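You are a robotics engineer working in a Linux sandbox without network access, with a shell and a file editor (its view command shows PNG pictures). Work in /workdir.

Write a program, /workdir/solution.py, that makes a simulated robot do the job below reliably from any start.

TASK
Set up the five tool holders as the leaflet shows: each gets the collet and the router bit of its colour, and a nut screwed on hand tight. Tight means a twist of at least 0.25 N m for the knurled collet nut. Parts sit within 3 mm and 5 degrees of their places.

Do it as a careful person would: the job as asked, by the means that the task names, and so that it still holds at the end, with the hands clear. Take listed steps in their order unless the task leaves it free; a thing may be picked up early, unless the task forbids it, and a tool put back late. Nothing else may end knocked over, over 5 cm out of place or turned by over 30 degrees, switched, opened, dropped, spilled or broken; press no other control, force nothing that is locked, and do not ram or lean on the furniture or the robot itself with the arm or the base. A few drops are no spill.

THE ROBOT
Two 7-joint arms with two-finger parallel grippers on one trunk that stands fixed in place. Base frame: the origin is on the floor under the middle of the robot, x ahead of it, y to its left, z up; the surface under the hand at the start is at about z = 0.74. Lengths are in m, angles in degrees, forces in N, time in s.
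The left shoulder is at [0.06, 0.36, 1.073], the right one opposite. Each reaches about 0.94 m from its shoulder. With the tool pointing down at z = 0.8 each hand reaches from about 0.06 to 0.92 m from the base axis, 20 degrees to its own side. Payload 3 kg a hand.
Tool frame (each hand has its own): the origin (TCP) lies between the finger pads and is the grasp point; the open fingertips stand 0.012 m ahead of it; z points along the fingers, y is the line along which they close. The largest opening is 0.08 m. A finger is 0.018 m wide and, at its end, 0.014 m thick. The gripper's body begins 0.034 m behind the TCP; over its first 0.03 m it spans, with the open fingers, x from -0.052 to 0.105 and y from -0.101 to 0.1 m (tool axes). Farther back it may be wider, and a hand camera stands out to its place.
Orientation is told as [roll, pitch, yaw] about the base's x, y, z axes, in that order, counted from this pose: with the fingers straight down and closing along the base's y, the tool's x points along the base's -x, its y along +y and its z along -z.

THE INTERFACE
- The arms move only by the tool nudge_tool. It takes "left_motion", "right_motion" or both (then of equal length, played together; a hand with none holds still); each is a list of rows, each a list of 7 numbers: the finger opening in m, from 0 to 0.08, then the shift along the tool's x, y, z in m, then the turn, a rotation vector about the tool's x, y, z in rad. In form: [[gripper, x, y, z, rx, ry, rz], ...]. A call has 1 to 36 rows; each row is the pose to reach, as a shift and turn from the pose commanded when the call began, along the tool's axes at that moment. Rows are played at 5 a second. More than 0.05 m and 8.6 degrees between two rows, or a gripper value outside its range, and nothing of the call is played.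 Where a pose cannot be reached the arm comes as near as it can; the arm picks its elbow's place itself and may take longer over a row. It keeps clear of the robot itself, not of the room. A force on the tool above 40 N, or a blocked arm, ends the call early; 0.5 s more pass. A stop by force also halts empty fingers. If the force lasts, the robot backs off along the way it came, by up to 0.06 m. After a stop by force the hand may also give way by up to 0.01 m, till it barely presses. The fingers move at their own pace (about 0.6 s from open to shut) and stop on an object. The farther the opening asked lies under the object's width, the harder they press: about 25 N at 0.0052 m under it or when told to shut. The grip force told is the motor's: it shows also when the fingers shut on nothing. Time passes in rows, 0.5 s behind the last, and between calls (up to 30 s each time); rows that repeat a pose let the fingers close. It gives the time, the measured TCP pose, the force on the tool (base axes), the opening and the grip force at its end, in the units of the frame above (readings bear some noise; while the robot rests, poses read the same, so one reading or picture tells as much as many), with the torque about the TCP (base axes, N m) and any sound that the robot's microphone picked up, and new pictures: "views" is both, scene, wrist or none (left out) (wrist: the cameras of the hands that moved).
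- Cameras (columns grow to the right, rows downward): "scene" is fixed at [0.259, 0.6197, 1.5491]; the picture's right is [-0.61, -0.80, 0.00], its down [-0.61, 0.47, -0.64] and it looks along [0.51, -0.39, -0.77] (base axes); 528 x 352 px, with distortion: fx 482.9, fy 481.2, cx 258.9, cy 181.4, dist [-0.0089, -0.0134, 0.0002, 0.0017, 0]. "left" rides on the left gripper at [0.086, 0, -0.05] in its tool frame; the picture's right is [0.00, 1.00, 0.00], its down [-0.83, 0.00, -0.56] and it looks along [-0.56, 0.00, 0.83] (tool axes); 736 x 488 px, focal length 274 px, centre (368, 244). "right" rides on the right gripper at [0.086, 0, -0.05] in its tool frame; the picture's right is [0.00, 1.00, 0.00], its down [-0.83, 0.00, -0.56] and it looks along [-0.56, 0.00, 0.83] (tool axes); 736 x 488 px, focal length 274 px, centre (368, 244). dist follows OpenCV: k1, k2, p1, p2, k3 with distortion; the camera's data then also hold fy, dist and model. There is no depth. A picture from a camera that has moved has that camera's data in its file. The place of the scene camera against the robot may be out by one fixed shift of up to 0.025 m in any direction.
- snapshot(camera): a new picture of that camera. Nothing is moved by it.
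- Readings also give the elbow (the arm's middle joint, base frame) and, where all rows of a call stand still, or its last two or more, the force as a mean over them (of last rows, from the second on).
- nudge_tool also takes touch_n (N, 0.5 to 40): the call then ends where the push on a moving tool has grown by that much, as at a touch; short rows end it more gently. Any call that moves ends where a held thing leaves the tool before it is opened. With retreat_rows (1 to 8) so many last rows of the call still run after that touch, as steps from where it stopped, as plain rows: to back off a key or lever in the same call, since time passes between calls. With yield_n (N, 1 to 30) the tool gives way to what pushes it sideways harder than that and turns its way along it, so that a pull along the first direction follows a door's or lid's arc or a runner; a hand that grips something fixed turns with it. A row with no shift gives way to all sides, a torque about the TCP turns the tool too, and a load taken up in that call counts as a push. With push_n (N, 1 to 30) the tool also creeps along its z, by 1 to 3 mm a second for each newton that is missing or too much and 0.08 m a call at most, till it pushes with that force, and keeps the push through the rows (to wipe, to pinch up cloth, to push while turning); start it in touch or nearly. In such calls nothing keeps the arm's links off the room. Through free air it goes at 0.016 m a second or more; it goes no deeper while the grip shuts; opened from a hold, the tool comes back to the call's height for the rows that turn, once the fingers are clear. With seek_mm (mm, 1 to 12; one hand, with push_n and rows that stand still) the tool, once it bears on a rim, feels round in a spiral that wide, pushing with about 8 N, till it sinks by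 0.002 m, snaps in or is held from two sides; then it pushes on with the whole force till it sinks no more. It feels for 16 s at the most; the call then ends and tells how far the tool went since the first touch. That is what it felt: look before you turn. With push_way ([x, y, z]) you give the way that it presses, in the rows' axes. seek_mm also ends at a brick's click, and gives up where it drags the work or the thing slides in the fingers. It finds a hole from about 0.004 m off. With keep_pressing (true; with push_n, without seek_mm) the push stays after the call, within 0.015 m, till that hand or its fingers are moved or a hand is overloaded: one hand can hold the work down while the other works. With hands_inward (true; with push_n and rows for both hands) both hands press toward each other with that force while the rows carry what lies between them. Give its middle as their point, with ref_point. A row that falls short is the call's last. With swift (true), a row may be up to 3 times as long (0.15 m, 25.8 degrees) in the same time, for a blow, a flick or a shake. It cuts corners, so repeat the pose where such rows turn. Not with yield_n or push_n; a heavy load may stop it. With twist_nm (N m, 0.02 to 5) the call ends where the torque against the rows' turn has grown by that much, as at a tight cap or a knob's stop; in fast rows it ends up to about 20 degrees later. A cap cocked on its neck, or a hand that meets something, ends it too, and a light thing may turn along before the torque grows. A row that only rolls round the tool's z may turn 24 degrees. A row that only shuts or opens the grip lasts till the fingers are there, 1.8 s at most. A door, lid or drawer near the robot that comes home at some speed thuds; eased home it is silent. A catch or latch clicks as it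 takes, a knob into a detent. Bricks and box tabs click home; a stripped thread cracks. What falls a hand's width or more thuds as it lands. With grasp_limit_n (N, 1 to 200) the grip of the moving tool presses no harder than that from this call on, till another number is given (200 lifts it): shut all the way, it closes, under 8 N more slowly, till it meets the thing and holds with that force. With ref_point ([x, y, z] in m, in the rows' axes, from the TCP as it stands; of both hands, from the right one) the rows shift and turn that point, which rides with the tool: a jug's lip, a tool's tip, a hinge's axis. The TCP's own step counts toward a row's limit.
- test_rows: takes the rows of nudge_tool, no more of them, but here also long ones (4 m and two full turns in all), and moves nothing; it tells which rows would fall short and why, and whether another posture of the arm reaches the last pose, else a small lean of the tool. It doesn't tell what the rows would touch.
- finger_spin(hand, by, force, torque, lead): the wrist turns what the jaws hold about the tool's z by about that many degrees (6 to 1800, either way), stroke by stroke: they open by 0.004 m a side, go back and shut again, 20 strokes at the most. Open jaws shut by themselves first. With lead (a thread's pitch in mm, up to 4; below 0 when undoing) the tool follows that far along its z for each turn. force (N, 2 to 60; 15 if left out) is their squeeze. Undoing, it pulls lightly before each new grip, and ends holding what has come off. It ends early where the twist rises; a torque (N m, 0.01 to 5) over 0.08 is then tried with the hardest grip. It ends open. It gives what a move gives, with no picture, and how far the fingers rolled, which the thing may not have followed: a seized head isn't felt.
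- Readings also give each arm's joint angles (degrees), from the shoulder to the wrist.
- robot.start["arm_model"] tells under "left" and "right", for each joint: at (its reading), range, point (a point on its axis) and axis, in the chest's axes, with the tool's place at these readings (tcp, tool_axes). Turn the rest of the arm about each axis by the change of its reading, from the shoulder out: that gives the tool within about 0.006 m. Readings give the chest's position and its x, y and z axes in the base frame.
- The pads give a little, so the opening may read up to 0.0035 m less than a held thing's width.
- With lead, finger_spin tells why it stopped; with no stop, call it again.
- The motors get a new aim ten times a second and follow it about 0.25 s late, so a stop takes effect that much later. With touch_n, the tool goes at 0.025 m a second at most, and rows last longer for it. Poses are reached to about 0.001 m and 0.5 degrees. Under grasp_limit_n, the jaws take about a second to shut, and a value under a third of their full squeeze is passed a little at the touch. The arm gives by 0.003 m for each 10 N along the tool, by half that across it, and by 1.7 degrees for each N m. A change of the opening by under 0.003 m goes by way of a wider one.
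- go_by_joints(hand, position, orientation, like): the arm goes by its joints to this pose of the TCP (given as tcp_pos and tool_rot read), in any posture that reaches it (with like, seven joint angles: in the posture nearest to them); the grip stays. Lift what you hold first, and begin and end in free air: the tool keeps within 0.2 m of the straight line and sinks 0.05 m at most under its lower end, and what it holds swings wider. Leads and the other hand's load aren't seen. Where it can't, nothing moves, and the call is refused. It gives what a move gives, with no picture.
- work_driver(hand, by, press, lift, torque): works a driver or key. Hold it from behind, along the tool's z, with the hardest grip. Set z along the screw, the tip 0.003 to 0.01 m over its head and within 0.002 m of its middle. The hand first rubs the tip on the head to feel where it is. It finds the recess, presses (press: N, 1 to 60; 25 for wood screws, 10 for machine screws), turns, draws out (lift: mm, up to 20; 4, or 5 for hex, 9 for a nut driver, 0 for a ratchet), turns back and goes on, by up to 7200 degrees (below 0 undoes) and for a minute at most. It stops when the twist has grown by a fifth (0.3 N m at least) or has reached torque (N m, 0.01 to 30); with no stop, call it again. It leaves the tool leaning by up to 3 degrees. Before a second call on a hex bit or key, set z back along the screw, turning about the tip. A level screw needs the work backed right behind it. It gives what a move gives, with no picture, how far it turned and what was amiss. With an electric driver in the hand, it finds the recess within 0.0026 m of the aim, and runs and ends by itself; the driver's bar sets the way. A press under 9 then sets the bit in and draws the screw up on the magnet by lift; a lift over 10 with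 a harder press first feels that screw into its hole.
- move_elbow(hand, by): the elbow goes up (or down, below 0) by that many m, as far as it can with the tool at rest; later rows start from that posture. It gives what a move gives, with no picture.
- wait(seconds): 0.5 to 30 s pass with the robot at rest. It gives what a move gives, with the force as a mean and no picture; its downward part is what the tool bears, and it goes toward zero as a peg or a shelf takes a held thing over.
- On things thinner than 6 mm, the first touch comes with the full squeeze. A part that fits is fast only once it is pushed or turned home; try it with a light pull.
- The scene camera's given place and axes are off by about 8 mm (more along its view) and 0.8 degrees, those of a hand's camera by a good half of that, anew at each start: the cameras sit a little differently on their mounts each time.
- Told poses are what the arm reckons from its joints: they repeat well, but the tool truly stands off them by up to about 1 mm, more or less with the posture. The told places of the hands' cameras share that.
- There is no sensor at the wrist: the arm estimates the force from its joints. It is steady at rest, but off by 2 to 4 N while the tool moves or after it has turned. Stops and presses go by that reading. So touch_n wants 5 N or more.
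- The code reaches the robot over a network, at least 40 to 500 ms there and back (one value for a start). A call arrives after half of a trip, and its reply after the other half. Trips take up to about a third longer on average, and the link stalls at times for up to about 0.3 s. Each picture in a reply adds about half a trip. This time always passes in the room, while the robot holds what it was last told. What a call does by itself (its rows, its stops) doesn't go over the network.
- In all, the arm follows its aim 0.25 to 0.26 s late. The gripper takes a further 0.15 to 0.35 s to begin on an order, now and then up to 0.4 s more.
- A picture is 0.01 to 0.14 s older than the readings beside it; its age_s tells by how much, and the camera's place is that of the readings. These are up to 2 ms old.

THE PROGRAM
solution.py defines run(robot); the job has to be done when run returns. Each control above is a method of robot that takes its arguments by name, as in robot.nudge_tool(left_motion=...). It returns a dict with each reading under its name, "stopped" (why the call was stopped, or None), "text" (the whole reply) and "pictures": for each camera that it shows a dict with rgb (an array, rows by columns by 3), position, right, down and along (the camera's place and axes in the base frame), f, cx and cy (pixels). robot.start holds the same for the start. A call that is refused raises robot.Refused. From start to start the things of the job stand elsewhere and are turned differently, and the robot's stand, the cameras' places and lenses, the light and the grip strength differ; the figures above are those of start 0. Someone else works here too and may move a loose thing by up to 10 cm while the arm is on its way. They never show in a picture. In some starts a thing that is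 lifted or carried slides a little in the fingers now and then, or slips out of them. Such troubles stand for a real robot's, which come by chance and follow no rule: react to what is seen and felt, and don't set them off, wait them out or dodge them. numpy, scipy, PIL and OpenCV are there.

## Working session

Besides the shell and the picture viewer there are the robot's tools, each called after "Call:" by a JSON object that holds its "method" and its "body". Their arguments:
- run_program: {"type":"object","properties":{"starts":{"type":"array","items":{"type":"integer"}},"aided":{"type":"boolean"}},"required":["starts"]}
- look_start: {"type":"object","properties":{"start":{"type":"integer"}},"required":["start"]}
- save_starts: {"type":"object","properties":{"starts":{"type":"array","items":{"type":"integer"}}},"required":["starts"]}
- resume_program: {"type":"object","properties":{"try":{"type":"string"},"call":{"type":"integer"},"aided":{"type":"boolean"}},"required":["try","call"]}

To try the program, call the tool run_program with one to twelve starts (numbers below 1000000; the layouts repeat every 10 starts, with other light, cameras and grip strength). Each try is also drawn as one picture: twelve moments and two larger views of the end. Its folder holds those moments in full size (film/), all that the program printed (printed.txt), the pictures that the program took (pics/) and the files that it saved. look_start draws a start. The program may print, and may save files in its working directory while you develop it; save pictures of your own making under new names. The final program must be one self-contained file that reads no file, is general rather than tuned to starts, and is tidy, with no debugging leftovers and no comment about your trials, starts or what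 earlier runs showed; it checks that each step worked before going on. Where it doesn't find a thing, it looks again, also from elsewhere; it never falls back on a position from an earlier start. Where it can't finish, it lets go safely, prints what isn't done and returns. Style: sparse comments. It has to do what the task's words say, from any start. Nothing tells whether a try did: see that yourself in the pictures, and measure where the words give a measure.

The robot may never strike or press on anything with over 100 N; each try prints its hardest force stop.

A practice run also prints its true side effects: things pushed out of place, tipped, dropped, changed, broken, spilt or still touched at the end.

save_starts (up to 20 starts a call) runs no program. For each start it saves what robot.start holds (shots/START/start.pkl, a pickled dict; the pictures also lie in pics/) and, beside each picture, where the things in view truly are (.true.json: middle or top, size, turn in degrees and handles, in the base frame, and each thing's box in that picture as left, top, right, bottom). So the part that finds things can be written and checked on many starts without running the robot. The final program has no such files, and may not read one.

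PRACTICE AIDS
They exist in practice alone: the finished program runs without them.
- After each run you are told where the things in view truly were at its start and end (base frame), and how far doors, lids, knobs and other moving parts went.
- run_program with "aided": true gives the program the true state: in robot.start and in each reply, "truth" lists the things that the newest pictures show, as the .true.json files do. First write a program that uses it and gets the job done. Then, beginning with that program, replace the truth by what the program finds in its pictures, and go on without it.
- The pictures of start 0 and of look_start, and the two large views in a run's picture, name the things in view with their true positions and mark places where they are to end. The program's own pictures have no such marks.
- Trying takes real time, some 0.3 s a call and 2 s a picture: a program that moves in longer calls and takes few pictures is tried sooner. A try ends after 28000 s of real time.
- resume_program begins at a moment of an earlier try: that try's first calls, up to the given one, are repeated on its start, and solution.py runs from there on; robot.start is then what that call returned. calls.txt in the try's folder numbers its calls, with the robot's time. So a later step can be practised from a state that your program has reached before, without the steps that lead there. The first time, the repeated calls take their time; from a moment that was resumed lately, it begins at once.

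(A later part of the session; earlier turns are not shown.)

```bash
cd /workdir && cmp solution.py final_037.py && echo same; sed -n 420,900p solution.py
```

```text
same
        """Pieces of the part's outline and of the bore in its visible end, as pairs of pixels."""
        if part.kind == 'bit':
            side = unit(cross(part.axis, self.origin - part.centre))
            return self.project(np.array([[part.at(h) + s * r * side for h, r in part.profile[:2]] for s in (1, -1)]))
        loops = [cv2.convexHull(np.float32(self.project(points)))[:, 0]]
        for end, sign in ((0, -1), (-1, 1)):
            height = part.profile[end, 0]
            if sign * unit(self.origin - part.at(height)) @ part.axis > 0.25:
                circle = CIRCLE @ basis(part.axis).T
                loops.append(self.project(part.at(height) + part.bores[end] * circle))
        return np.concatenate([loop[np.arange(len(loop))[:, None] - (0, 1)] for loop in loops])

    def score(self, part, points):
        area = sum(cv2.mean(gain, mask)[0] * cv2.countNonZero(mask)
                   for gain, mask in zip(self.gains, self.draw(part, points)))
        lines = self.lines(part, points)
        way = lines[:, 1] - lines[:, 0]
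        along = np.linspace(0, 1, 41 if part.kind == 'bit' else 11)[1::2, None]
        found = sample(self.edges, lines[:, :1] + along * way[:, None]).mean(1)
        dx, dy = way.T
        length = ((found[:, 0] * (dx * dx - dy * dy) + found[:, 1] * 2 * dx * dy) / (np.hypot(dx, dy) + 1e-6)).sum()
        return 1e4 * self.pixel * (area * self.pixel * (0.4 if part.kind == 'nut' else 1) + 0.002 * length)


class Fit:
    """Compares poses of a part with what several views show near a point."""

    def __init__(self, part, point, views, solids, pixel=0.0006):
        self.patches = [Patch(view, point, part, solids, pixel) for view in views]
        self.weights = np.array([p.weight for p in self.patches]) / sum(p.weight for p in self.patches)

    def score(self, part):
        points = part.points()
        sunk = max(0, TABLE - points[:, 2].min() - 0.002)
        return self.weights @ [patch.score(part, points) for patch in self.patches] - sunk / 0.004

    def quality(self, part):
        """Share of the part's outline that has its colour, less the share of a rim around it that has."""
        points, k = part.points(), [finish for finish, _ in part.sections].index(part.colour)
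        sums = np.zeros((2, 2))
        for patch in self.patches:
            inside = patch.draw(part, points)[k]
            rim = cv2.dilate(inside, np.ones((15, 15))) - cv2.dilate(inside, np.ones((5, 5)))
            sums += [[(patch.own * m).sum(), (patch.open * m).sum() + 40] for m in (inside, rim)]
        return sums[0, 0] / sums[0, 1] - sums[1, 0] / sums[1, 1]

    def refine(self, part, freedom, step=0.002, rounds=300):
        """Best pose nearby; freedom names which of x, y, z, t(ilt) and h(eading) may change."""
        head, sideways = part.at(part.head), basis(part.axis)[:, :2]
        free = np.eye(5)[['xyzth'.index(name) for name in freedom]] * step

        def pose(x):
            x = np.clip(x @ free, -0.012, 0.012)
            axis = unit(part.axis + sideways @ x[3:] * 50)
            return part.posed(head + x[:3] - part.head * axis, axis)

        simplex = np.vstack([np.zeros(len(free)), np.eye(len(free)) - 0.3])
        return pose(minimize(lambda x: -self.score(pose(x)), simplex[0], method='Nelder-Mead',
                             options=dict(initial_simplex=simplex, xatol=0.04, fatol=1, maxfev=rounds)).x)


def in_sight(point, origin, solids):
    way = unit(origin - point)
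    return way[2] > 0.5 and distance_to(solids, point + np.arange(0.01, 0.15, 0.006)[:, None] * way).min() > 0


def best_views(views, point, count, solids=()):
    """Near, steep and clear views of a point, from directions that differ."""
    usable = [v for v in views if v.sees(point + 0.012 * CIRCLE[::6]).all() and in_sight(point, v.origin, solids)]
    chosen = []

    def cost(view):
        way = view.origin - point
        apart = min([angle(unit(way), unit(c.origin - point)) for c in chosen] + [40])
        return np.linalg.norm(way) / unit(way)[2] ** 0.5 * (2 - apart / 40)

    while usable and len(chosen) < count:
        chosen.append(min(usable, key=cost))
        usable.remove(chosen[-1])
    return chosen


def directions(step):
    for tilt in range(0, 181, step):
        for heading in np.linspace(0, 360, int(360 / step * np.sin(np.radians(tilt))) + 1, endpoint=False):
            yield about(UP, heading) @ about(Y, tilt) @ UP


def fit_part(part, point, views, solids):
    """Pose of a part whose coloured section is near a point, however it lies; with its score and quality."""
    fit, rough = Fit(part, point, views, solids), Fit(part, point, views, solids, pixel=0.0014)
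    upright = rough.refine(part.posed(point - part.head * UP, UP), 'xyz', 0.003, 60)
    head = (point + upright.at(part.head)) / 2 if rough.score(upright) > 0 else point.copy()
    head[2] = max(head[2], TABLE + 0.008)
    starts = []
    for guess in sorted((part.posed(head - part.head * a, a) for a in directions(18)), key=rough.score)[::-1]:
        if len(starts) < 2 and all(abs(guess.axis @ s.axis) < 0.75 for s in starts):
            starts.append(rough.refine(guess, 'xyzth', 0.003, 90))
    best = max(starts, key=rough.score)
    flipped = rough.refine(best.posed(best.at(2 * part.head), -best.axis), 'xyzth', 0.003, 90)
    options = [(1.0, fit.refine(max(best, flipped, key=rough.score), 'xyzth', rounds=200)),
               (1.06, fit.refine(upright, 'xyz'))]
    for pose, tilt in product((upright, best, flipped), RESTS[part.kind]):
        rest = pose.resting(tilt)
        if np.linalg.norm(rest.at(part.head) - pose.at(part.head)) < 0.007 and (
                angle(rest.axis, pose.axis) < 20 or pose is upright and tilt == 180):
            options.append((1.15, fit.refine(rest, 'xyh' if tilt % 180 else 'xy')))
    best = max(options, key=lambda option: option[0] * fit.score(option[1]))[1]
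    return best, fit.score(best), fit.quality(best)


# Finding things

class Votes:
    """For a grid of points over the table, the share of views in which each has each finish."""
    STEP = 0.004

    def __init__(self, views, low=(0.44, -0.7), high=(1.04, 0.9)):
        self.low = np.r_[low[:2], TABLE]
        self.shape = (*np.rint((high[:2] - self.low[:2]) / self.STEP).astype(int), 40)
        self.level = level = self.point(np.moveaxis(np.indices((*self.shape[:2], 1)), 0, -1)[:, :, 0])
        counts = np.zeros((len(FINISHES) + 1, *self.shape), np.uint16)
        for view in views:
            away = np.linalg.norm(view.origin - level, axis=-1)
            weight = (ramp((view.origin[2] - TABLE) / away, 0.4, 0.8) * 7 / away).astype(np.uint8)
            lens = np.array([[view.f, 0, view.middle[0]], [0, view.f, view.middle[1]], UP]) @ view.axes.T
            labels = np.dstack([cv2.warpPerspective(
                view.labels, lens @ np.c_[self.STEP * Y, self.STEP * X, self.point((0, 0, k)) - view.origin],
                self.shape[1::-1], flags=cv2.INTER_NEAREST | cv2.WARP_INVERSE_MAP) for k in range(self.shape[2])])
            for i, count in enumerate(counts):
                count += (labels == i + 1) * weight[..., None]
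        self.share = dict(zip(FINISHES, counts[1:] / np.maximum(counts.sum(0), 40).astype(np.float32)))

    def point(self, index):
        return self.low + self.STEP * np.asarray(index)

    def layer(self, finish, height):
        return self.share[finish][..., round((height - TABLE) / self.STEP)]

    def peaks(self, finish, solids):
        """Places on the table or near a known solid where views agree on a finish, the clearest first."""
        share = self.share[finish].copy()
        where = np.argwhere(share > 0.15)
        if len(where):
            gaps = distance_to(solids, self.point(where), 0.075)
            share[tuple(where[(gaps < 0.004) | (gaps > 0.07) & (where[:, 2] > 13)].T)] = 0
        width, apart, least = ((9, 9, 5), 9, 0.55) if finish == 'black' else (3, 11, 0.25)
        share = ndimage.uniform_filter(share ** 2, width, mode='constant')
        share = ndimage.gaussian_filter(share, 0.8, mode='constant') ** 0.5
        tops = np.argwhere((share == ndimage.maximum_filter(share, apart)) & (share > least))
        return [self.point(t) for t in sorted(tops, key=lambda t: -share[tuple(t)])]


def find_mat(votes):
    """Outline of the table."""
    _, regions, stats, _ = cv2.connectedComponentsWithStats(np.uint8(votes.layer('mat', TABLE) > 0.6))
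    if len(stats) < 2:
        raise Trouble('the table is not in sight')
    cells = np.argwhere(regions == 1 + stats[1:, cv2.CC_STAT_AREA].argmax())
    middle, sides, heading = cv2.minAreaRect(np.float32(cells))
    return Box(votes.point((*middle, 0)), np.r_[votes.STEP * np.array(sides) / 2, 1], about(UP, heading))


def rings_in(image, radius, width):
    """How well each pixel is the middle of a bright ring."""
    reach = int(radius + 6 * width)
    off = np.hypot(*np.mgrid[-reach:reach + 1, -reach:reach + 1]) - radius
    narrow, wide = np.exp(-(off / width) ** 2), np.exp(-(off / width / 2.2) ** 2)
    return cv2.filter2D(image, -1, narrow / narrow.sum() - wide / wide.sum())


def find_rim(point, views):
    grid = point + np.moveaxis(np.mgrid[-70:71, -70:71, :1], 0, -1)[:, :, 0] * 0.0005
    grey = np.mean([np.log(v.colours(v.project(grid)).mean(-1) + 0.3) for v in views], 0)
    near = np.linalg.norm(grid - point, axis=-1) < 0.007
    return grid[near][rings_in(grey, 36, 3.2)[near].argmax()]


def find_rack(votes, views, table):
    """The five holders, told by their coloured bands, and the boxes of the rack under them."""
    rims = {}
    for colour in HUES:
        point = votes.level[table][rings_in(votes.layer(colour, BAND).clip(0, 0.4), 4.6, 1.3)[table].argmax()]
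        point = np.r_[point[:2], RIM]
        rims[colour] = find_rim(point, best_views(views, point, 10) or views)
    colours = sorted(rims, key=lambda c: rims[c][1])
    steps, centres = np.arange(-2, 3)[:, None] * PITCH, np.array([rims[c] for c in colours])
    middle, along = centres.mean(0), unit((steps * centres).sum(0) * [1, 1, 0])
    if abs(centres - middle - steps * along).max() > 0.004:
        raise Trouble('the five holders are not in sight')
    R, foot = np.c_[np.cross(along, UP), along, UP], np.r_[middle[:2], TABLE]
    labels = [Box(foot + R @ (-.031, s, .027), (.002, .036, .013), R, c) for c, s in zip(colours, steps[:, 0])]
    return ([Part('holder', c, np.r_[middle[:2], BAND] + s * along) for c, s in zip(colours, steps)],
            [Box(foot, (.033, .209, .046), R), Box(foot, (.036, .225, .005), R), *labels])


def regions_of(votes, mask, least):
    count, regions, stats, _ = cv2.connectedComponentsWithStats(np.uint8(mask))
    return [regions == i for i in range(1, count) if stats[i, cv2.CC_STAT_AREA] * votes.STEP ** 2 > least]


def find_blocks(votes, table):
    """Boxes around the wooden things; each ends at the height where views begin to see past it."""
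    wood = (votes.share['wood'] > 0.25) & (votes.share['mat'] < 0.12)
    wood = ndimage.binary_opening(ndimage.binary_closing(wood, np.ones((5, 5, 1))), np.ones((3, 3, 1)))
    for region in regions_of(votes, wood[..., 3] & table, 0.001):
        top = np.flatnonzero(wood[region].mean(0) > 0.85).max()
        cells = np.argwhere(ndimage.binary_dilation(region, iterations=3))
        face = ndimage.grey_closing(votes.share['wood'][..., top], 7)[tuple(cells.T)]
        face -= 0.72 * np.percentile(face, 80)

        def box(x):
            return Box(votes.point((*x[:2], 0)), votes.STEP * np.r_[x[2:4] / 2, top + 0.5], about(UP, x[4]))

        start = np.hstack(cv2.minAreaRect(np.float32(np.argwhere(region))))
        yield box(minimize(lambda x: face @ np.tanh(box(x).distance(votes.level[tuple(cells.T)]) / 0.002), start,
                           method='Nelder-Mead', options=dict(initial_simplex=start - np.eye(6, 5), xatol=0.1)).x)


def find_leaflets(votes, free):
    """Boxes that lean back from the lower edge of each standing leaflet."""
    paper = ndimage.binary_closing(free & (votes.layer('paper', TABLE) > 0.4), np.ones((3, 3)))
    for region in regions_of(votes, ndimage.binary_opening(paper, np.ones((5, 5))), 0.003):
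        columns = np.flatnonzero(region.any(0))
        edge = np.float32(np.c_[region.argmax(0)[columns], columns])
        dx, dy, x, y = cv2.fitLine(edge, cv2.DIST_L1, 0, 0.01, 0.01).ravel()
        along = np.array([dx, dy, 0]) * np.sign(dy)
        span = (edge - (x, y)) @ along[:2] * votes.STEP
        R = about(along, 33) @ np.c_[np.cross(along, UP), along, UP]
        half = np.array([0.06, np.ptp(span) / 2 + 0.004, 0.17])
        yield Box(votes.point((x, y, 0)) + R @ [half[0] - 0.002, (span.min() + span.max()) / 2, half[2]], half, R)


class World:
    """What is known of the table and the things on it."""

    def __init__(self, views):
        votes = Votes(views)
        self.mat = find_mat(votes)
        self.table = distance_to([self.mat], votes.level) < -0.01
        self.holders, self.rack = find_rack(votes, views, self.table)
        self.others, self.parts = [], []
        self.update(views, votes)

    def solids(self, but=None):
        return [*self.holders, *self.rack, *self.others, *(p for p in self.parts if p is not but)]

    def missing(self, colour):
        kinds = [p.kind for p in self.parts if p.colour == colour]
        return ['nut'] * (len(kinds) < 5) if colour == 'black' else [k for k in ('collet', 'bit') if k not in kinds]

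    def is_complete(self):
        return len(self.parts) == len(SEATS) * len(self.holders)

    def loose(self, kind):
        return [p for p in self.parts if p.kind == kind and not p.holder]

    def fitted(self, kind, holder):
        return next((p for p in self.parts if p.kind == kind and p.holder is holder), None)

    def hazard(self, places):
        """How hard a part dropped at each place would be to get back: by an edge, by a wall or beyond the rack."""
        edge = ramp(distance_to([self.mat], places), -0.11, 0)
        wall = ramp(distance_to(self.rack + self.others, places, 0.07), 0.07, 0.02)
        return 1 + 7 * edge + 1.2 * wall + 1.5 * ramp(places[..., 0] - self.rack[0].centre[0], 0, 0.04)

    def shows(self, part, views):
        """Whether the part is still where it was; the place of a loose one is brought up to date."""
        views = best_views(views, part.at(part.head), 4, self.rack)
        if not views:
            return False
        fit = Fit(part, part.at(part.head), views, self.solids(part))
        found = fit.refine(part, 'xy')
        shift, ray = found.centre - part.centre, unit(views[0].origin - part.at(part.head))
        shift -= (shift @ ray) * ray
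        if fit.quality(found) < 0.4 or np.linalg.norm(shift) > 0.004:
            return False
        if part.kind == 'nut' and fit.score(found) < fit.score(found.posed(found.centre, -found.axis)):
            return False
        if not part.holder:
            part.centre = part.centre + shift * [0.5, 0.5, 0]
        return True

    def refit(self, part, views):
        self.parts.remove(part)
        found, _, quality = fit_part(part, part.at(part.head), views, self.solids())
        if quality < 0.42:
            raise Trouble(f'the {part} is not where it was thought to be')
        part.centre, part.axis = found.centre, found.axis
        self.add(part)

    def add(self, part):
        """Takes note of a part, and of whether it sits in its place."""
        part.holder = None
        for holder in self.holders:
            seat = seat_of(part.kind, holder)
            if part.is_like(seat) and part.colour == seat.colour and part.kind == self.next_for(holder):
                part.centre, part.axis, part.holder = seat.centre, seat.axis, holder
        self.parts.append(part)

    def next_for(self, holder):
        return next((kind for kind in SEATS if not self.fitted(kind, holder)), None)

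    def update(self, views, votes):
        behind = self.table & (distance_to(self.rack, votes.level, 0.05) > 0.04)
        self.others = [*find_blocks(votes, self.table), *find_leaflets(votes, behind)]
        self.parts = [p for p in self.parts if p.holder or p.tilt() < 1 and self.shows(p, views)]
        for seat in [seat_of(kind, holder) for holder in self.holders if (kind := self.next_for(holder))]:
            if seat.kind in self.missing(seat.colour) and self.shows(seat, views):  # a part may slip into its place
                point = seat.at(seat.head)
                self.add(fit_part(seat, point, best_views(views, point, 4, self.rack), self.solids())[0])
        self.search(views, votes)

    def search(self, views, votes):
        """Adds those of the missing parts that the views show."""
        for colour in ('black', *HUES):
            tried = [np.zeros(3)]
            while self.missing(colour) and len(tried) < 12:
                point = next((p for p in votes.peaks(colour, self.solids()) if distance_to([self.mat], p) < 0.02
                              and np.linalg.norm(p - tried, axis=1).min() > 0.015), None)
                if point is None:
                    break
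                tried.append(point)
                chosen = best_views(views, point, 4, self.solids())
                if len(chosen) > 1:
                    part, _, quality = max((fit_part(Part(kind, colour, point), point, chosen, self.solids())
                                            for kind in self.missing(colour)), key=lambda found: found[1])
                    if quality > (0.5 if colour == 'black' else 0.42) and self.bears(part):
                        self.add(part)

    def bears(self, part):
        """Whether a part can be where it seems to be: it neither floats nor is sunk in something."""
        points = part.points()
        gap = min(part.lowest() - TABLE, distance_to(self.solids(part), (points + points[::-1, None]) / 2).min())
        return gap < 0.012 and distance_to(self.rack + self.holders + self.others, part.at(part.head)) > 0.003


# The arms

OPEN = 0.08
CLEAR, WRIST_GAP, BODY_GAP, FINGER_GAP = 0.015, 0.01, 0.004, 0.0012
WRIST = np.vstack([Box((.022, 0, -.22), (.066, .046, .06)).surface(0.014),
                   *(np.array([.088, y, -.21]) + 0.053 * CIRCLE[:, [0, 2, 1]] for y in np.arange(-.13, .05, .014))])


@lru_cache(None)
def hand_cloud(opening, spacing=0.005):
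    """Points on the hand, and the gap that each has to keep."""
    clouds = [box.surface(spacing * (1 if i < 6 else 1.7)) for i, box in enumerate(hand_boxes(opening))]
    return np.vstack(clouds), np.repeat([FINGER_GAP] * 6 + [BODY_GAP] * 8, [len(c) for c in clouds])


class Arm:
    def __init__(self, robot, name):
        self.robot, self.name, self.side = robot, name, 1 if name == 'left' else -1
        self.shoulder = robot.start['chest position'] + np.array([0.06, 0.36 * self.side, 0])
        self.home = Pose(np.array([0.45, 0.38 * self.side, TABLE + 0.3]), hand_frame())
        self.mount, self.white, self.grip, self.held_width = np.zeros(6), np.ones(3), OPEN, 0
        self.read(robot.start)

    def read(self, reply):
        def value(key):
            return np.array(reply[f'{self.name}_{key}'], float)

        R = Rotation.from_euler('xyz', value('tool_rot'), degrees=True).as_matrix() @ hand_frame()
        self.pose, self.width = Pose(value('tcp_pos'), R), float(value('width'))
        self.force, self.torque = value('force'), value('wrist_torque')
        return reply

    def bearing(self, point):
        way = point - self.shoulder
        return np.degrees(np.arctan2(way[..., 1], way[..., 0]))

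    def twist(self, pose):
        """About where the last joint stands; like the measures below, this also takes many poses at once."""
        R = pose.R
        yaw = np.degrees(np.arctan2(-R[..., 1, 0] - R[..., 0, 1], R[..., 1, 1] - R[..., 0, 0]))
        return ((yaw - self.bearing(pose.p)) * self.side + 225) % 360 - 225

    def stretch(self, pose):
        """From the shoulder to the wrist: the way along the tool, and across it."""
        z = pose.R[..., 2]
        way = pose.p - 0.2104 * z - self.shoulder
        along = (way * z).sum(-1)
        return along, np.sqrt(abs((way * way).sum(-1) - along ** 2)) - 0.088

    def overreach(self, pose):
        return np.hypot(*self.stretch(pose)) - 0.715

    def fold(self, pose):
        """Angle between the forearm and the line from the shoulder to the wrist."""
        return 12 + 0.9 * np.degrees(np.arccos(np.minimum(1, 1 + self.overreach(pose) / 0.72)))

    def effort(self, pose):
        over, twist, tilt = self.overreach(pose), self.twist(pose), np.arccos(np.clip(-pose.R[..., 2, 2], -1, 1))
        bend = 90 - np.degrees(np.arctan2(*self.stretch(pose))) - self.fold(pose)
        possible = (over < 0) & (-195 < twist) & (twist < 105) & (tilt < np.radians(72)) & (bend > -28)
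        return np.where(possible, abs(twist) / 250 + tilt ** 2 + ramp(over, -0.025, 0) + ramp(bend, 10, -40), np.inf)

    def split(self, pose):
        """A pose as place, lean and yaw."""
        return np.r_[pose.p, swing(-UP, pose.R[:, 2]), self.bearing(pose.p) + self.side * self.twist(pose)]

    def wrist(self, pose):
        """Points on the wrist; the elbow stands upright unless the wrist is bent back."""
        z = pose.R[:, 2]
        way = pose.p - 0.2104 * z - self.shoulder
        level = unit(cross(UP, way))
        y = cross(about(level, self.fold(pose)) @ way, z)
        y = unit(y * (y @ level > 0) + 0.3 * unit(cross(way, z)))
        return pose.p + WRIST @ [cross(y, z), self.side * y, z]

    def within_reach(self, pose):
        while self.overreach(pose) > 0:
            pose = shifted(pose, 0.003 * unit((self.shoulder - pose.p) * [1, 1, 0]))
        return pose

    def between(self, a, b, step=0.04, degrees=7.5):
        u, v = self.split(a), self.split(b)
        d = v - u
        count = max(np.linalg.norm(d[:3]) / step, (np.degrees(np.linalg.norm(d[3:6])) + abs(d[6])) / degrees)
        return [Pose(w[:3], hand_frame(w[6], w[3:6])) for w in np.linspace(u, v, int(count) + 2)[1:]]

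    def rows(self, poses):
        p, R = self.pose
        rows, turned = [], np.zeros(3)
        for pose in poses:
            short = Rotation.from_matrix(R.T @ pose.R).as_rotvec()
            turned = min((short, short - 2 * np.pi * unit(short)), key=lambda v: np.linalg.norm(v - turned))
            rows.append(np.r_[self.grip, (pose.p - p) @ R, turned].tolist())
        return rows

    def send(self, control, rows, **options):
        try:
            return control(**{f'{self.name}_motion': rows}, **options)
        except self.robot.Refused as refusal:
            raise Trouble(refusal) from refusal

    def reaches(self, pose):
        above = self.within_reach(shifted(pose, 0.06 * UP))
        reply = self.send(self.robot.test_rows, self.rows(self.between(self.pose, above, 0.1, 20) + [pose]))
        return 'short' not in reply['text']

    def play(self, poses, **options):
        """Goes through the poses; tells why the arm stopped early, if it did."""
        for i in range(0, len(poses), 22):
            stopped = self.read(self.send(self.robot.nudge_tool, self.rows(poses[i:i + 22]), **options))['stopped']
            if self.held_width and self.width < self.held_width / 2:
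                self.held_width = 0
                raise Trouble('the part slipped out of the fingers')
            if stopped:
                return stopped

    def move(self, *poses, step=0.04):
        """A move through free air; a small error at its end is made up for."""
        path = [q for a, b in zip((self.pose, *poses), poses) for q in self.between(a, b, step)]
        for rest in (path, path[-1:], path[-1:]):
            stopped = self.play(rest)
            if stopped or self.error(path[-1]) > 0.01:
                raise Trouble(stopped or f'the {self.name} arm fell short')
            if self.error(path[-1]) < 0.0015:
                return

    def error(self, pose):
        return np.linalg.norm(self.pose.p - pose.p)

    def feel(self, pose, force=7, step=0.003):
        """A slow move that ends at a touch; tells whether there was one."""
        return bool(self.play(self.between(self.pose, pose, step), touch_n=force))

    def stay(self, rows=1, **options):
        return self.read(self.send(self.robot.nudge_tool, [[self.grip] + [0] * 6] * rows, **options))

        self.grip, self.held_width = opening, 0
        self.stay(2)

    def look(self):
        view = View(self.stay(views='wrist')['pictures'][self.name], self.pose, self.width)
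        view.place(self.mount)
        view.white = self.white
```

```bash
cd /workdir && sed -n 900,1250p solution.py
```

```text
        view.white = self.white
        return view

    def follow(self, course, points, solids, span, step):
        """Goes along a course as low as keeps the points clear, bridging dips of less than that span."""
        course = [self.lifted(pose, points, solids) for pose in course]
        heights = ndimage.maximum_filter1d([pose.p[2] for pose in course], 3)
        heights = ndimage.grey_closing(np.pad(heights, span), span)[span:-span]
        route = [self.within_reach(shifted(pose, (z - pose.p[2]) * UP)) for pose, z in zip(course, heights)]
        self.move(route[0], *route, route[-1], course[-1], step=step)

    def cloud(self):
        return hand_cloud(round(max(self.width, self.grip), 2), 0.008)[0]

    def travel(self, goal, solids):
        """Goes up, across and down to the goal, or as near above it as keeps the hand clear."""
        self.follow([self.pose, *self.between(self.pose, goal, 0.015, 6)], self.cloud(), solids, 99, 0.025)

    def carry(self, goal, world, load):
        """The same with a load, gently and round things rather than over them: a part that falls far rolls away."""
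        points, cell = np.vstack([self.cloud(), load]), 0.012
        grid = np.moveaxis(np.mgrid[0.3:1.1:cell, -0.8:1:cell, TABLE:TABLE + 0.3:0.008], 0, -1)
        tops = np.where(distance_to(world.solids(), grid) < CLEAR + 0.004, grid[..., 2], TABLE + CLEAR).max(-1)
        hazard = world.hazard(grid[:, :, 0])
        turns, places, risks = [self.pose.R] + [pose.R for pose in self.between(self.pose, goal, 9, 12)], [], []
        for R in turns:
            cloud, place = points @ R.T, grid[:, :, 0].copy()
            cloud = cloud[cloud[:, 2].argsort()]
            for offset, lowest in zip(*np.unique(np.rint(cloud[:, :2] / cell).astype(int), True, axis=0)):
                place[..., 2] = np.maximum(place[..., 2], np.roll(tops, -offset, (0, 1)) - cloud[lowest, 2])
            fall = place[..., 2] + (load @ R[2]).min() - TABLE
            places.append(place)
            risks.append((fall + 0.025) * hazard + (self.overreach(Pose(place, R)) > 0))
        ends = [(k, *np.rint((pose.p - grid[0, 0, 0])[:2] / cell).astype(int))
                for k, pose in ((0, self.pose), (len(turns) - 1, goal))]
        course = [Pose(places[k][i, j] - 0.008 * UP, turns[k]) for k, i, j in cheapest_way(np.array(risks), *ends)]
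        self.follow([self.pose, *course[1:-1], goal], points, world.solids(), 3, 0.018)

    def lifted(self, pose, points, solids):
        while True:
            pose = self.within_reach(pose)
            cloud = np.vstack([pose.p + points @ pose.R.T, self.wrist(pose)])
            missing = CLEAR - min(cloud[:, 2].min() - TABLE, distance_to(solids, cloud, CLEAR).min())
            if missing < 0.001 or pose.p[2] > TABLE + 0.35:
                return pose
            pose = shifted(pose, max(missing, 0.006) * UP)

    def park(self, solids):
        self.travel(self.home, solids)
        with suppress(self.robot.Refused):
            self.read(self.robot.go_by_joints(hand=self.name, position=self.home.p.tolist(), orientation=[0, 0, 0],
                                              like=[-3, -19, 0, 142, 0, 57, -3]))


# Choosing how to move a part

Stance = namedtuple('Stance', 'cost pose')
Move = namedtuple('Move', 'cost arm grasp pick place goal')
Stroke = namedtuple('Stroke', 'arm start end')
NO_STANCE = Stance(np.inf, None)
ATTITUDES = sorted((hand_frame(yaw, np.radians(about(UP, yaw) @ (roll, lean, 0))) for yaw, roll, lean in product(
    range(0, 360, 15), (0, 12, -12, 30, -30), (0, 12, -12, 25, -25, 40, -40))), key=lambda R: R[2, 2])
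TIPS = np.vstack([box.surface(0.005) for box in hand_boxes(0)[:6]])
GRIP_HEIGHTS = {'collet': {0.016: 0, 0.003: 1}, 'bit': {0.024: 0, 0.036: 0.7, -0.008: 3, -0.035: 3.5},
                'nut': {0.015: 0, 0.005: 0, -0.008: 1}}
RELEASE_GAPS = {'collet': 0.02, 'bit': 0.02, 'nut': 0.011}


class Grasp:
    """A pose of the hand in a part's frame. Met askew, a lying part swings round to it as the fingers shut."""

    def __init__(self, part, cost, pose, width, room, skew=0):
        self.cost, self.pose, self.skew = cost + 0.8 * (room < 0.02) + abs(skew) / 20, pose, skew
        self.width, self.approach = round(width, 3), about(X, skew) @ pose.R
        self.opening = round((width + room + 0.018 * abs(np.sin(np.radians(skew)))) / np.cos(np.radians(skew)), 3)
        self.held = part.posed(-pose.p @ pose.R, pose.R[2])

    def fits(self, part):
        points, gaps = hand_cloud(self.opening)
        return self.opening <= OPEN and (part.distance(self.pose.p + points @ self.approach.T) > gaps).all()


@lru_cache(None)
def grasps_for(kind, colour):
    """The ways to hold a part, the plainest first."""
    part, grasps, squarely = Part(kind, colour, np.zeros(3)), [], [(0.02, 0), (0.01, 0)]
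    pitches = [a for a in range(-175, 181, 5) if a % 10 == 0 or abs(a) < 60]
    for (height, cost), pitch, aside in product(GRIP_HEIGHTS[kind].items(), pitches, (0, .003, .006, .0085, .011)):
        if not aside or 20 <= abs(pitch) <= 160 and (kind == 'bit' or aside < 0.007):
            pose = Pose(height * UP + aside * np.sign(pitch) * X, about(Y, pitch) @ hand_frame())
            radius = part.profile[0, 1] if kind == 'bit' and height < 0 else part.radius
            askew = [(0.007, a) for a in (30, -30, 55, -55) if kind == 'bit' and aside and 50 <= abs(pitch) <= 130]
            grasps += [Grasp(part, cost + abs(pitch) / 60 + 150 * aside, pose, 2 * radius, *way)
                       for way in squarely + askew]
    for a, aside, way in product((90, -90), (0.003, 0.007), squarely) if kind != 'bit' else ():
        R = about(X, a)
        grasps.append(Grasp(part, 3.5 + 150 * aside, Pose(-aside * R[:, 2], R), part.top - part.bottom, *way))
    return sorted((grasp for grasp in grasps if grasp.fits(part)), key=lambda grasp: grasp.cost)


@lru_cache(None)
def release_gap(grasp, kind, holder):
    """How far short of its seat the hand has to let go of a part."""
    points, gaps = map(np.concatenate, zip(hand_cloud(grasp.width), hand_cloud(grasp.opening)))
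    points = seat_of(kind, holder).centre + grasp.pose.p + points @ grasp.pose.R.T
    stack = [holder, *(seat_of(below, holder) for below in list(SEATS)[:list(SEATS).index(kind)])]
    heights = np.linspace(0.001, RELEASE_GAPS[kind], 6)
    return next((height for height in heights if slack(stack, points + height * UP, gaps)), None)


def slack(solids, points, gaps):
    """How many times over the points keep their gaps, up to 3, or 0; a solid in the way is tried first next time."""
    least = 3
    for k, solid in enumerate(solids):
        least = min(least, (solid.distance(points) / gaps).min())
        if least < 1:
            solids.insert(0, solids.pop(k))
            return 0
    return least


def pinches(part):
    """Grasps that have a part between the fingers just as it lies, with the hand's pose; the most upright first."""
    frame, least = basis(part.axis), 2 * part.profile[0, 1]
    for R, aside in product(ATTITUDES, (0, 0.005, -0.005, 0.01, -0.01)):
        across = (part.points() - part.centre) @ R[:, 1]
        if np.ptp(across) < 2 * part.radius + 0.02:
            opening = round(np.ptp(across) + 0.008, 3)
            offset = R @ (aside, (across.min() + across.max()) / 2, 0)
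            offset[2] = part.lowest() - part.centre[2] + 0.002 - (hand_cloud(opening)[0] @ R[2]).min()
            grasp = Grasp(part, 0, Pose(offset @ frame, frame.T @ R), least, opening - least)
            if offset[2] < 0.008 and grasp.fits(part.posed(np.zeros(3), UP)):
                yield grasp, Pose(part.centre + offset, R)


def behind(part, way, R):
    """Poses of the shut fingertips for pushing a part that way, the most central first."""
    frame = np.c_[way, cross(UP, way), UP]
    body, tips = (part.cloud() - part.centre) @ frame, TIPS @ R.T @ frame
    height = body[:, 2].min() + 0.002 - tips[:, 2].min()
    tips = tips[tips[:, 2] + height < 0.003]
    for aside in sorted(np.linspace(body[:, 1].min(), body[:, 1].max(), 7), key=abs):
        rear = body[abs(body[:, 1] - aside) < np.ptp(tips[:, 1]) / 2 + 0.004, 0].min()
        yield Pose(part.centre + frame @ (rear - tips[:, 0].max() - 0.003, aside - tips[:, 1].mean(), height), R)


class Planner:
    """Finds an arm and a grasp that take a part from one pose to another among some solids."""

    def __init__(self, arms, solids, refused, limit=np.inf):
        self.arms, self.solids, self.refused, self.limit, self.stances = arms, solids, refused, limit, {}

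    def is_refused(self, arm, pose):
        return any(arm is other and np.linalg.norm(pose.p - bad.p) < 0.025 and abs(pose.R - bad.R).max() < near
                   for other, bad, near in self.refused)

    def stance(self, arm, grasp, part, placing):
        """The best turn of a grasp about the part's axis."""
        key = arm.name, grasp, placing, *part.centre, *part.axis
        known = self.stances.get(key)
        if not known or known.pose and self.is_refused(arm, known.pose):
            known = self.stances[key] = self.find_stance(arm, grasp, part, placing)
        return known

    def find_stance(self, arm, grasp, part, placing):
        seating = placing and part.holder
        gap = release_gap(grasp, part.kind, part.holder) if seating else 0.002 * placing
        if gap is None or grasp.skew and (seating or abs(part.tilt() - 90) > 10):
            return NO_STANCE
        frames = basis(part.axis) @ SPINS
        poses = Pose(part.centre + gap * UP + frames @ grasp.pose.p,
                     frames @ (grasp.pose.R if placing else grasp.approach))
        corners, gaps = hand_cloud(grasp.opening, 1.0)
        costs = arm.effort(poses) + 50 * gap + 3 * abs(poses.R[:, 2, 1])
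        costs[(poses.p[:, 2:] + poses.R[:, 2] @ corners.T - gaps).min(1) < TABLE] = np.inf
        solids = [s for s in self.solids if np.linalg.norm(s.centre - part.centre) < s.size + 0.25
                  and s is not part and not (seating and s.holder is part.holder)]
        points, gaps = hand_cloud(grasp.opening)
        best = NO_STANCE
        for i in np.argsort(costs):
            pose = Pose(poses.p[i], poses.R[i])
            if costs[i] >= min(best.cost - 0.1, self.limit - grasp.cost):
                break
            if (room := slack(solids, pose.p + points @ pose.R.T, gaps)) and not self.is_refused(arm, pose):
                if grasp.skew:
                    room = min(room, slack(solids, pose.p + grasp.held.cloud() @ pose.R.T, FINGER_GAP))
                if room := min(room, slack(solids, arm.wrist(pose), WRIST_GAP)):
                    best = min(best, Stance(costs[i] + 0.4 * (3 - room), pose), key=lambda stance: stance.cost)
        return best

    def cheapest_move(self, start, goal):
        best, limit = None, self.limit
        for grasp, arm in product(grasps_for(start.kind, start.colour), self.arms):
            if grasp.cost >= limit - 0.2:
                break
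            if grasp.cost + self.stance(arm, grasp, *((goal, True) if goal.holder else (start, False))).cost < limit:
                pick, place = self.stance(arm, grasp, start, False), self.stance(arm, grasp, goal, True)
                if grasp.cost + pick.cost + place.cost < limit:
                    limit = grasp.cost + pick.cost + place.cost
                    best = Move(limit, arm, grasp, pick.pose, place.pose, goal)
        return best

    def move(self, start, goal):
        """The cheapest move that the robot confirms it can reach, or None."""
        while move := self.cheapest_move(start, goal):
            short = [(move.arm, pose, 0.08) for pose in (move.pick, move.place) if not move.arm.reaches(pose)]
            if not short:
                return move
            self.refused += short

    def free_spots(self, part, holder, mat):
        """Roomy places on the table that are near the part, its holder and both arms."""
        grid = np.mgrid[0.5:0.9:0.015, -0.6:0.7:0.015, :1].reshape(3, -1).T + (TABLE + 0.015) * UP
        room = np.minimum(distance_to(self.solids, grid, 0.085), -mat.distance(grid))
        cost = (np.linalg.norm(grid - part.centre, axis=1) + np.linalg.norm(grid - holder.centre, axis=1)
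                + np.max([np.linalg.norm(grid - arm.shoulder, axis=1) for arm in self.arms], 0) - 12 * room)
        stretched = np.min([arm.overreach(Pose(grid, hand_frame())) for arm in self.arms], 0) > -0.04
        cost[(room < 0.05) | stretched] = np.inf
        for _ in range(5):
            spot = grid[cost.argmin()]
            if cost.min() < np.inf:
                yield spot
            cost[np.linalg.norm(grid - spot, axis=1) < 0.09] = np.inf

    def relay(self, part, holder, mat, suits):
        """A move to the first resting pose on the table that suits, or None."""
        tilts = {'collet': (0, 82, 108, 180), 'bit': (88,), 'nut': (0, 90, 100, 180)}[part.kind]
        for tilt, spot in product(tilts, list(self.free_spots(part, holder, mat))):
            for heading in (180, 150, 210, 0) if tilt % 180 else (0,):
                rest = part.posed(spot, about(UP, heading) @ X).resting(tilt)
                rest.centre[:2] = spot[:2]
                differs = np.linalg.norm(rest.centre - part.centre) > 0.04 or angle(rest.axis, part.axis) > 45
                if differs and self.cheapest_move(part, rest) and suits(rest) and (move := self.move(part, rest)):
                    return move

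    def around(self, part):
        return [s for s in self.solids if np.linalg.norm(s.centre - part.centre) < s.size + 0.4]

    def arms_for(self, pose, opening, solids):
        """The arms that can hold their hand in that pose."""
        points, gaps = hand_cloud(opening)
        points = pose.p + points @ pose.R.T
        arms = self.arms if (points[:, 2] - gaps).min() > TABLE and slack(solids, points, gaps) else []
        return [arm for arm in arms if arm.effort(pose) < np.inf and not self.is_refused(arm, pose)
                and slack(solids, arm.wrist(pose), WRIST_GAP)]

    def fish_out(self, part, holder, mat):
        """A move that takes a part to a free spot just as it lies, or None."""
        solids, spots = self.around(part), list(self.free_spots(part, holder, mat))
        for grasp, pose in pinches(part):
            for arm, spot in product(self.arms_for(pose, grasp.opening, solids), spots):
                by = np.r_[(spot - part.centre)[:2], TABLE - part.lowest()]
                if np.linalg.norm(by) > 0.04 and arm in self.arms_for(shifted(pose, by), grasp.opening, self.solids):
                    return Move(0, arm, grasp, pose, shifted(pose, by), part.posed(part.centre + by, part.axis))

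    def openness(self, part, steps, mat):
        """How well a part would lie for grasping after each of the steps across the table."""
        places, solids = part.centre + steps, self.around(part)
        room = distance_to(solids, places[:, None] + np.vstack([0.04 * CIRCLE, 0.09 * CIRCLE]), 0.04).mean(1)
        far = np.min([np.linalg.norm(places - arm.shoulder, axis=1) for arm in self.arms], 0)
        blocked = np.cumsum(distance_to(solids, part.cloud() + steps[:, None]).min(1) < -0.003)
        return room - mat.distance(places).clip(-0.08) - 2 * (far - 0.83).clip(0) ** 2 - blocked

    def shove(self, part, mat):
        """The stroke by which the fingertips best push a part into the open, or None."""
        solids, lengths = self.around(part), np.arange(0, 0.25, 0.008)
        best, most = None, 0
        for heading in (0, 180, 90, 270, 35, 145, 215, 325, 70, 110, 250, 290):
            way = about(UP, heading) @ basis(part.axis)[:, 1]
            steps = lengths[:, None] * way
            gains = self.openness(part, steps, mat) - 0.02 * lengths
            gains -= gains[0]
            for R in takewhile(lambda _: gains.max() > most, ATTITUDES):
                starts = ((arm, pose) for pose in behind(part, way, R) for arm in self.arms_for(pose, 0, solids))
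                for arm, start in islice(starts, 2):
                    for step, gain in zip(steps, gains[:gains.argmax() + 1]):
                        if arm not in self.arms_for(shifted(start, step), 0, solids):
                            break
                        if gain > most:
                            best, most = Stroke(arm, start, shifted(start, step)), 1.2 * gain
        return best


# The job

# x, y towards the arm's own side, yaw, outward lean
SURVEY = [(.62, .30, 0, -15), (.60, .05, 0, 0), (.70, .10, 60, 0), (.72, .45, 85, 0), (.60, .55, 0, 0),
          (.75, .58, -90, 0), (.70, .15, -80, 0), (.80, .08, -180, 20), (.82, .28, -180, 20), (.82, .55, -165, 20)]
ENTERED = {'collet': 0.023, 'bit': 0.024, 'nut': 0.01}
FINGER_EDGE = np.array([-0.009, 0, 0.012])
ROUND_NUT, SLIP, TIGHT, PLAIN = 0.06, 0.00035, 0.25, 2.5


class Job:
    def __init__(self, robot):
        self.arms, self.world, self.rounds = [Arm(robot, 'left'), Arm(robot, 'right')], None, 0
        self.refused, self.tight = [], []

    def solids(self, but=None):
        return self.world.solids(but) if self.world else []

    def use(self, arm):
        """Only one arm is over the work at a time."""
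        for other in self.arms:
            if other is not arm and other.error(other.home) > 0.01:
                other.park(self.solids())
        return arm

    def nearest_arm(self, point):
        return self.use(min(self.arms, key=lambda arm: np.linalg.norm(arm.shoulder - point)))

    def sweep(self, arm):
        """Views from above the whole table; each round looks from other places."""
        dx, dy, _ = 0.04 * (self.rounds > 0) * CIRCLE[7 * self.rounds % 24]
        views = []
        self.use(arm).grip = OPEN
        for x, y, yaw, lean in SURVEY:
            if y > 0.3:  # furniture may stand beyond the table's end
                mat = self.world.mat if self.world else find_mat(Votes(views))
                y = np.clip((mat.surface()[:, 1] * arm.side).max() - 0.14, 0.33, y)
            pose = Pose(np.array([x + dx / 2, y * arm.side + dy, TABLE + 0.26]),
                        hand_frame(yaw * arm.side, -np.radians(lean) * Y))
            arm.move(arm.lifted(pose, hand_cloud(OPEN)[0], self.solids()))
            views.append(arm.look())
        self.use(None)
        return views

    def first_survey(self):
        views = {arm: [] for arm in self.arms}
        for self.rounds in range(3):
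            self.let_go()
            with suppress(Trouble):
                for arm in self.arms:
                    views[arm] += self.sweep(arm)
                    arm.mount, arm.white = calibrate(views[arm])
                    for view in views[arm]:
                        view.place(arm.mount)
                        view.white = arm.white
                self.world = World(sum(views.values(), []))
                return
        raise Trouble('the holders were not found')

    def survey(self):
        self.use(None)
        for _ in range(2):
            self.rounds += 1
            views = [view for arm in self.arms for view in self.sweep(arm)]
            self.world.update(views, Votes(views))
            if self.world.is_complete():
                return
```

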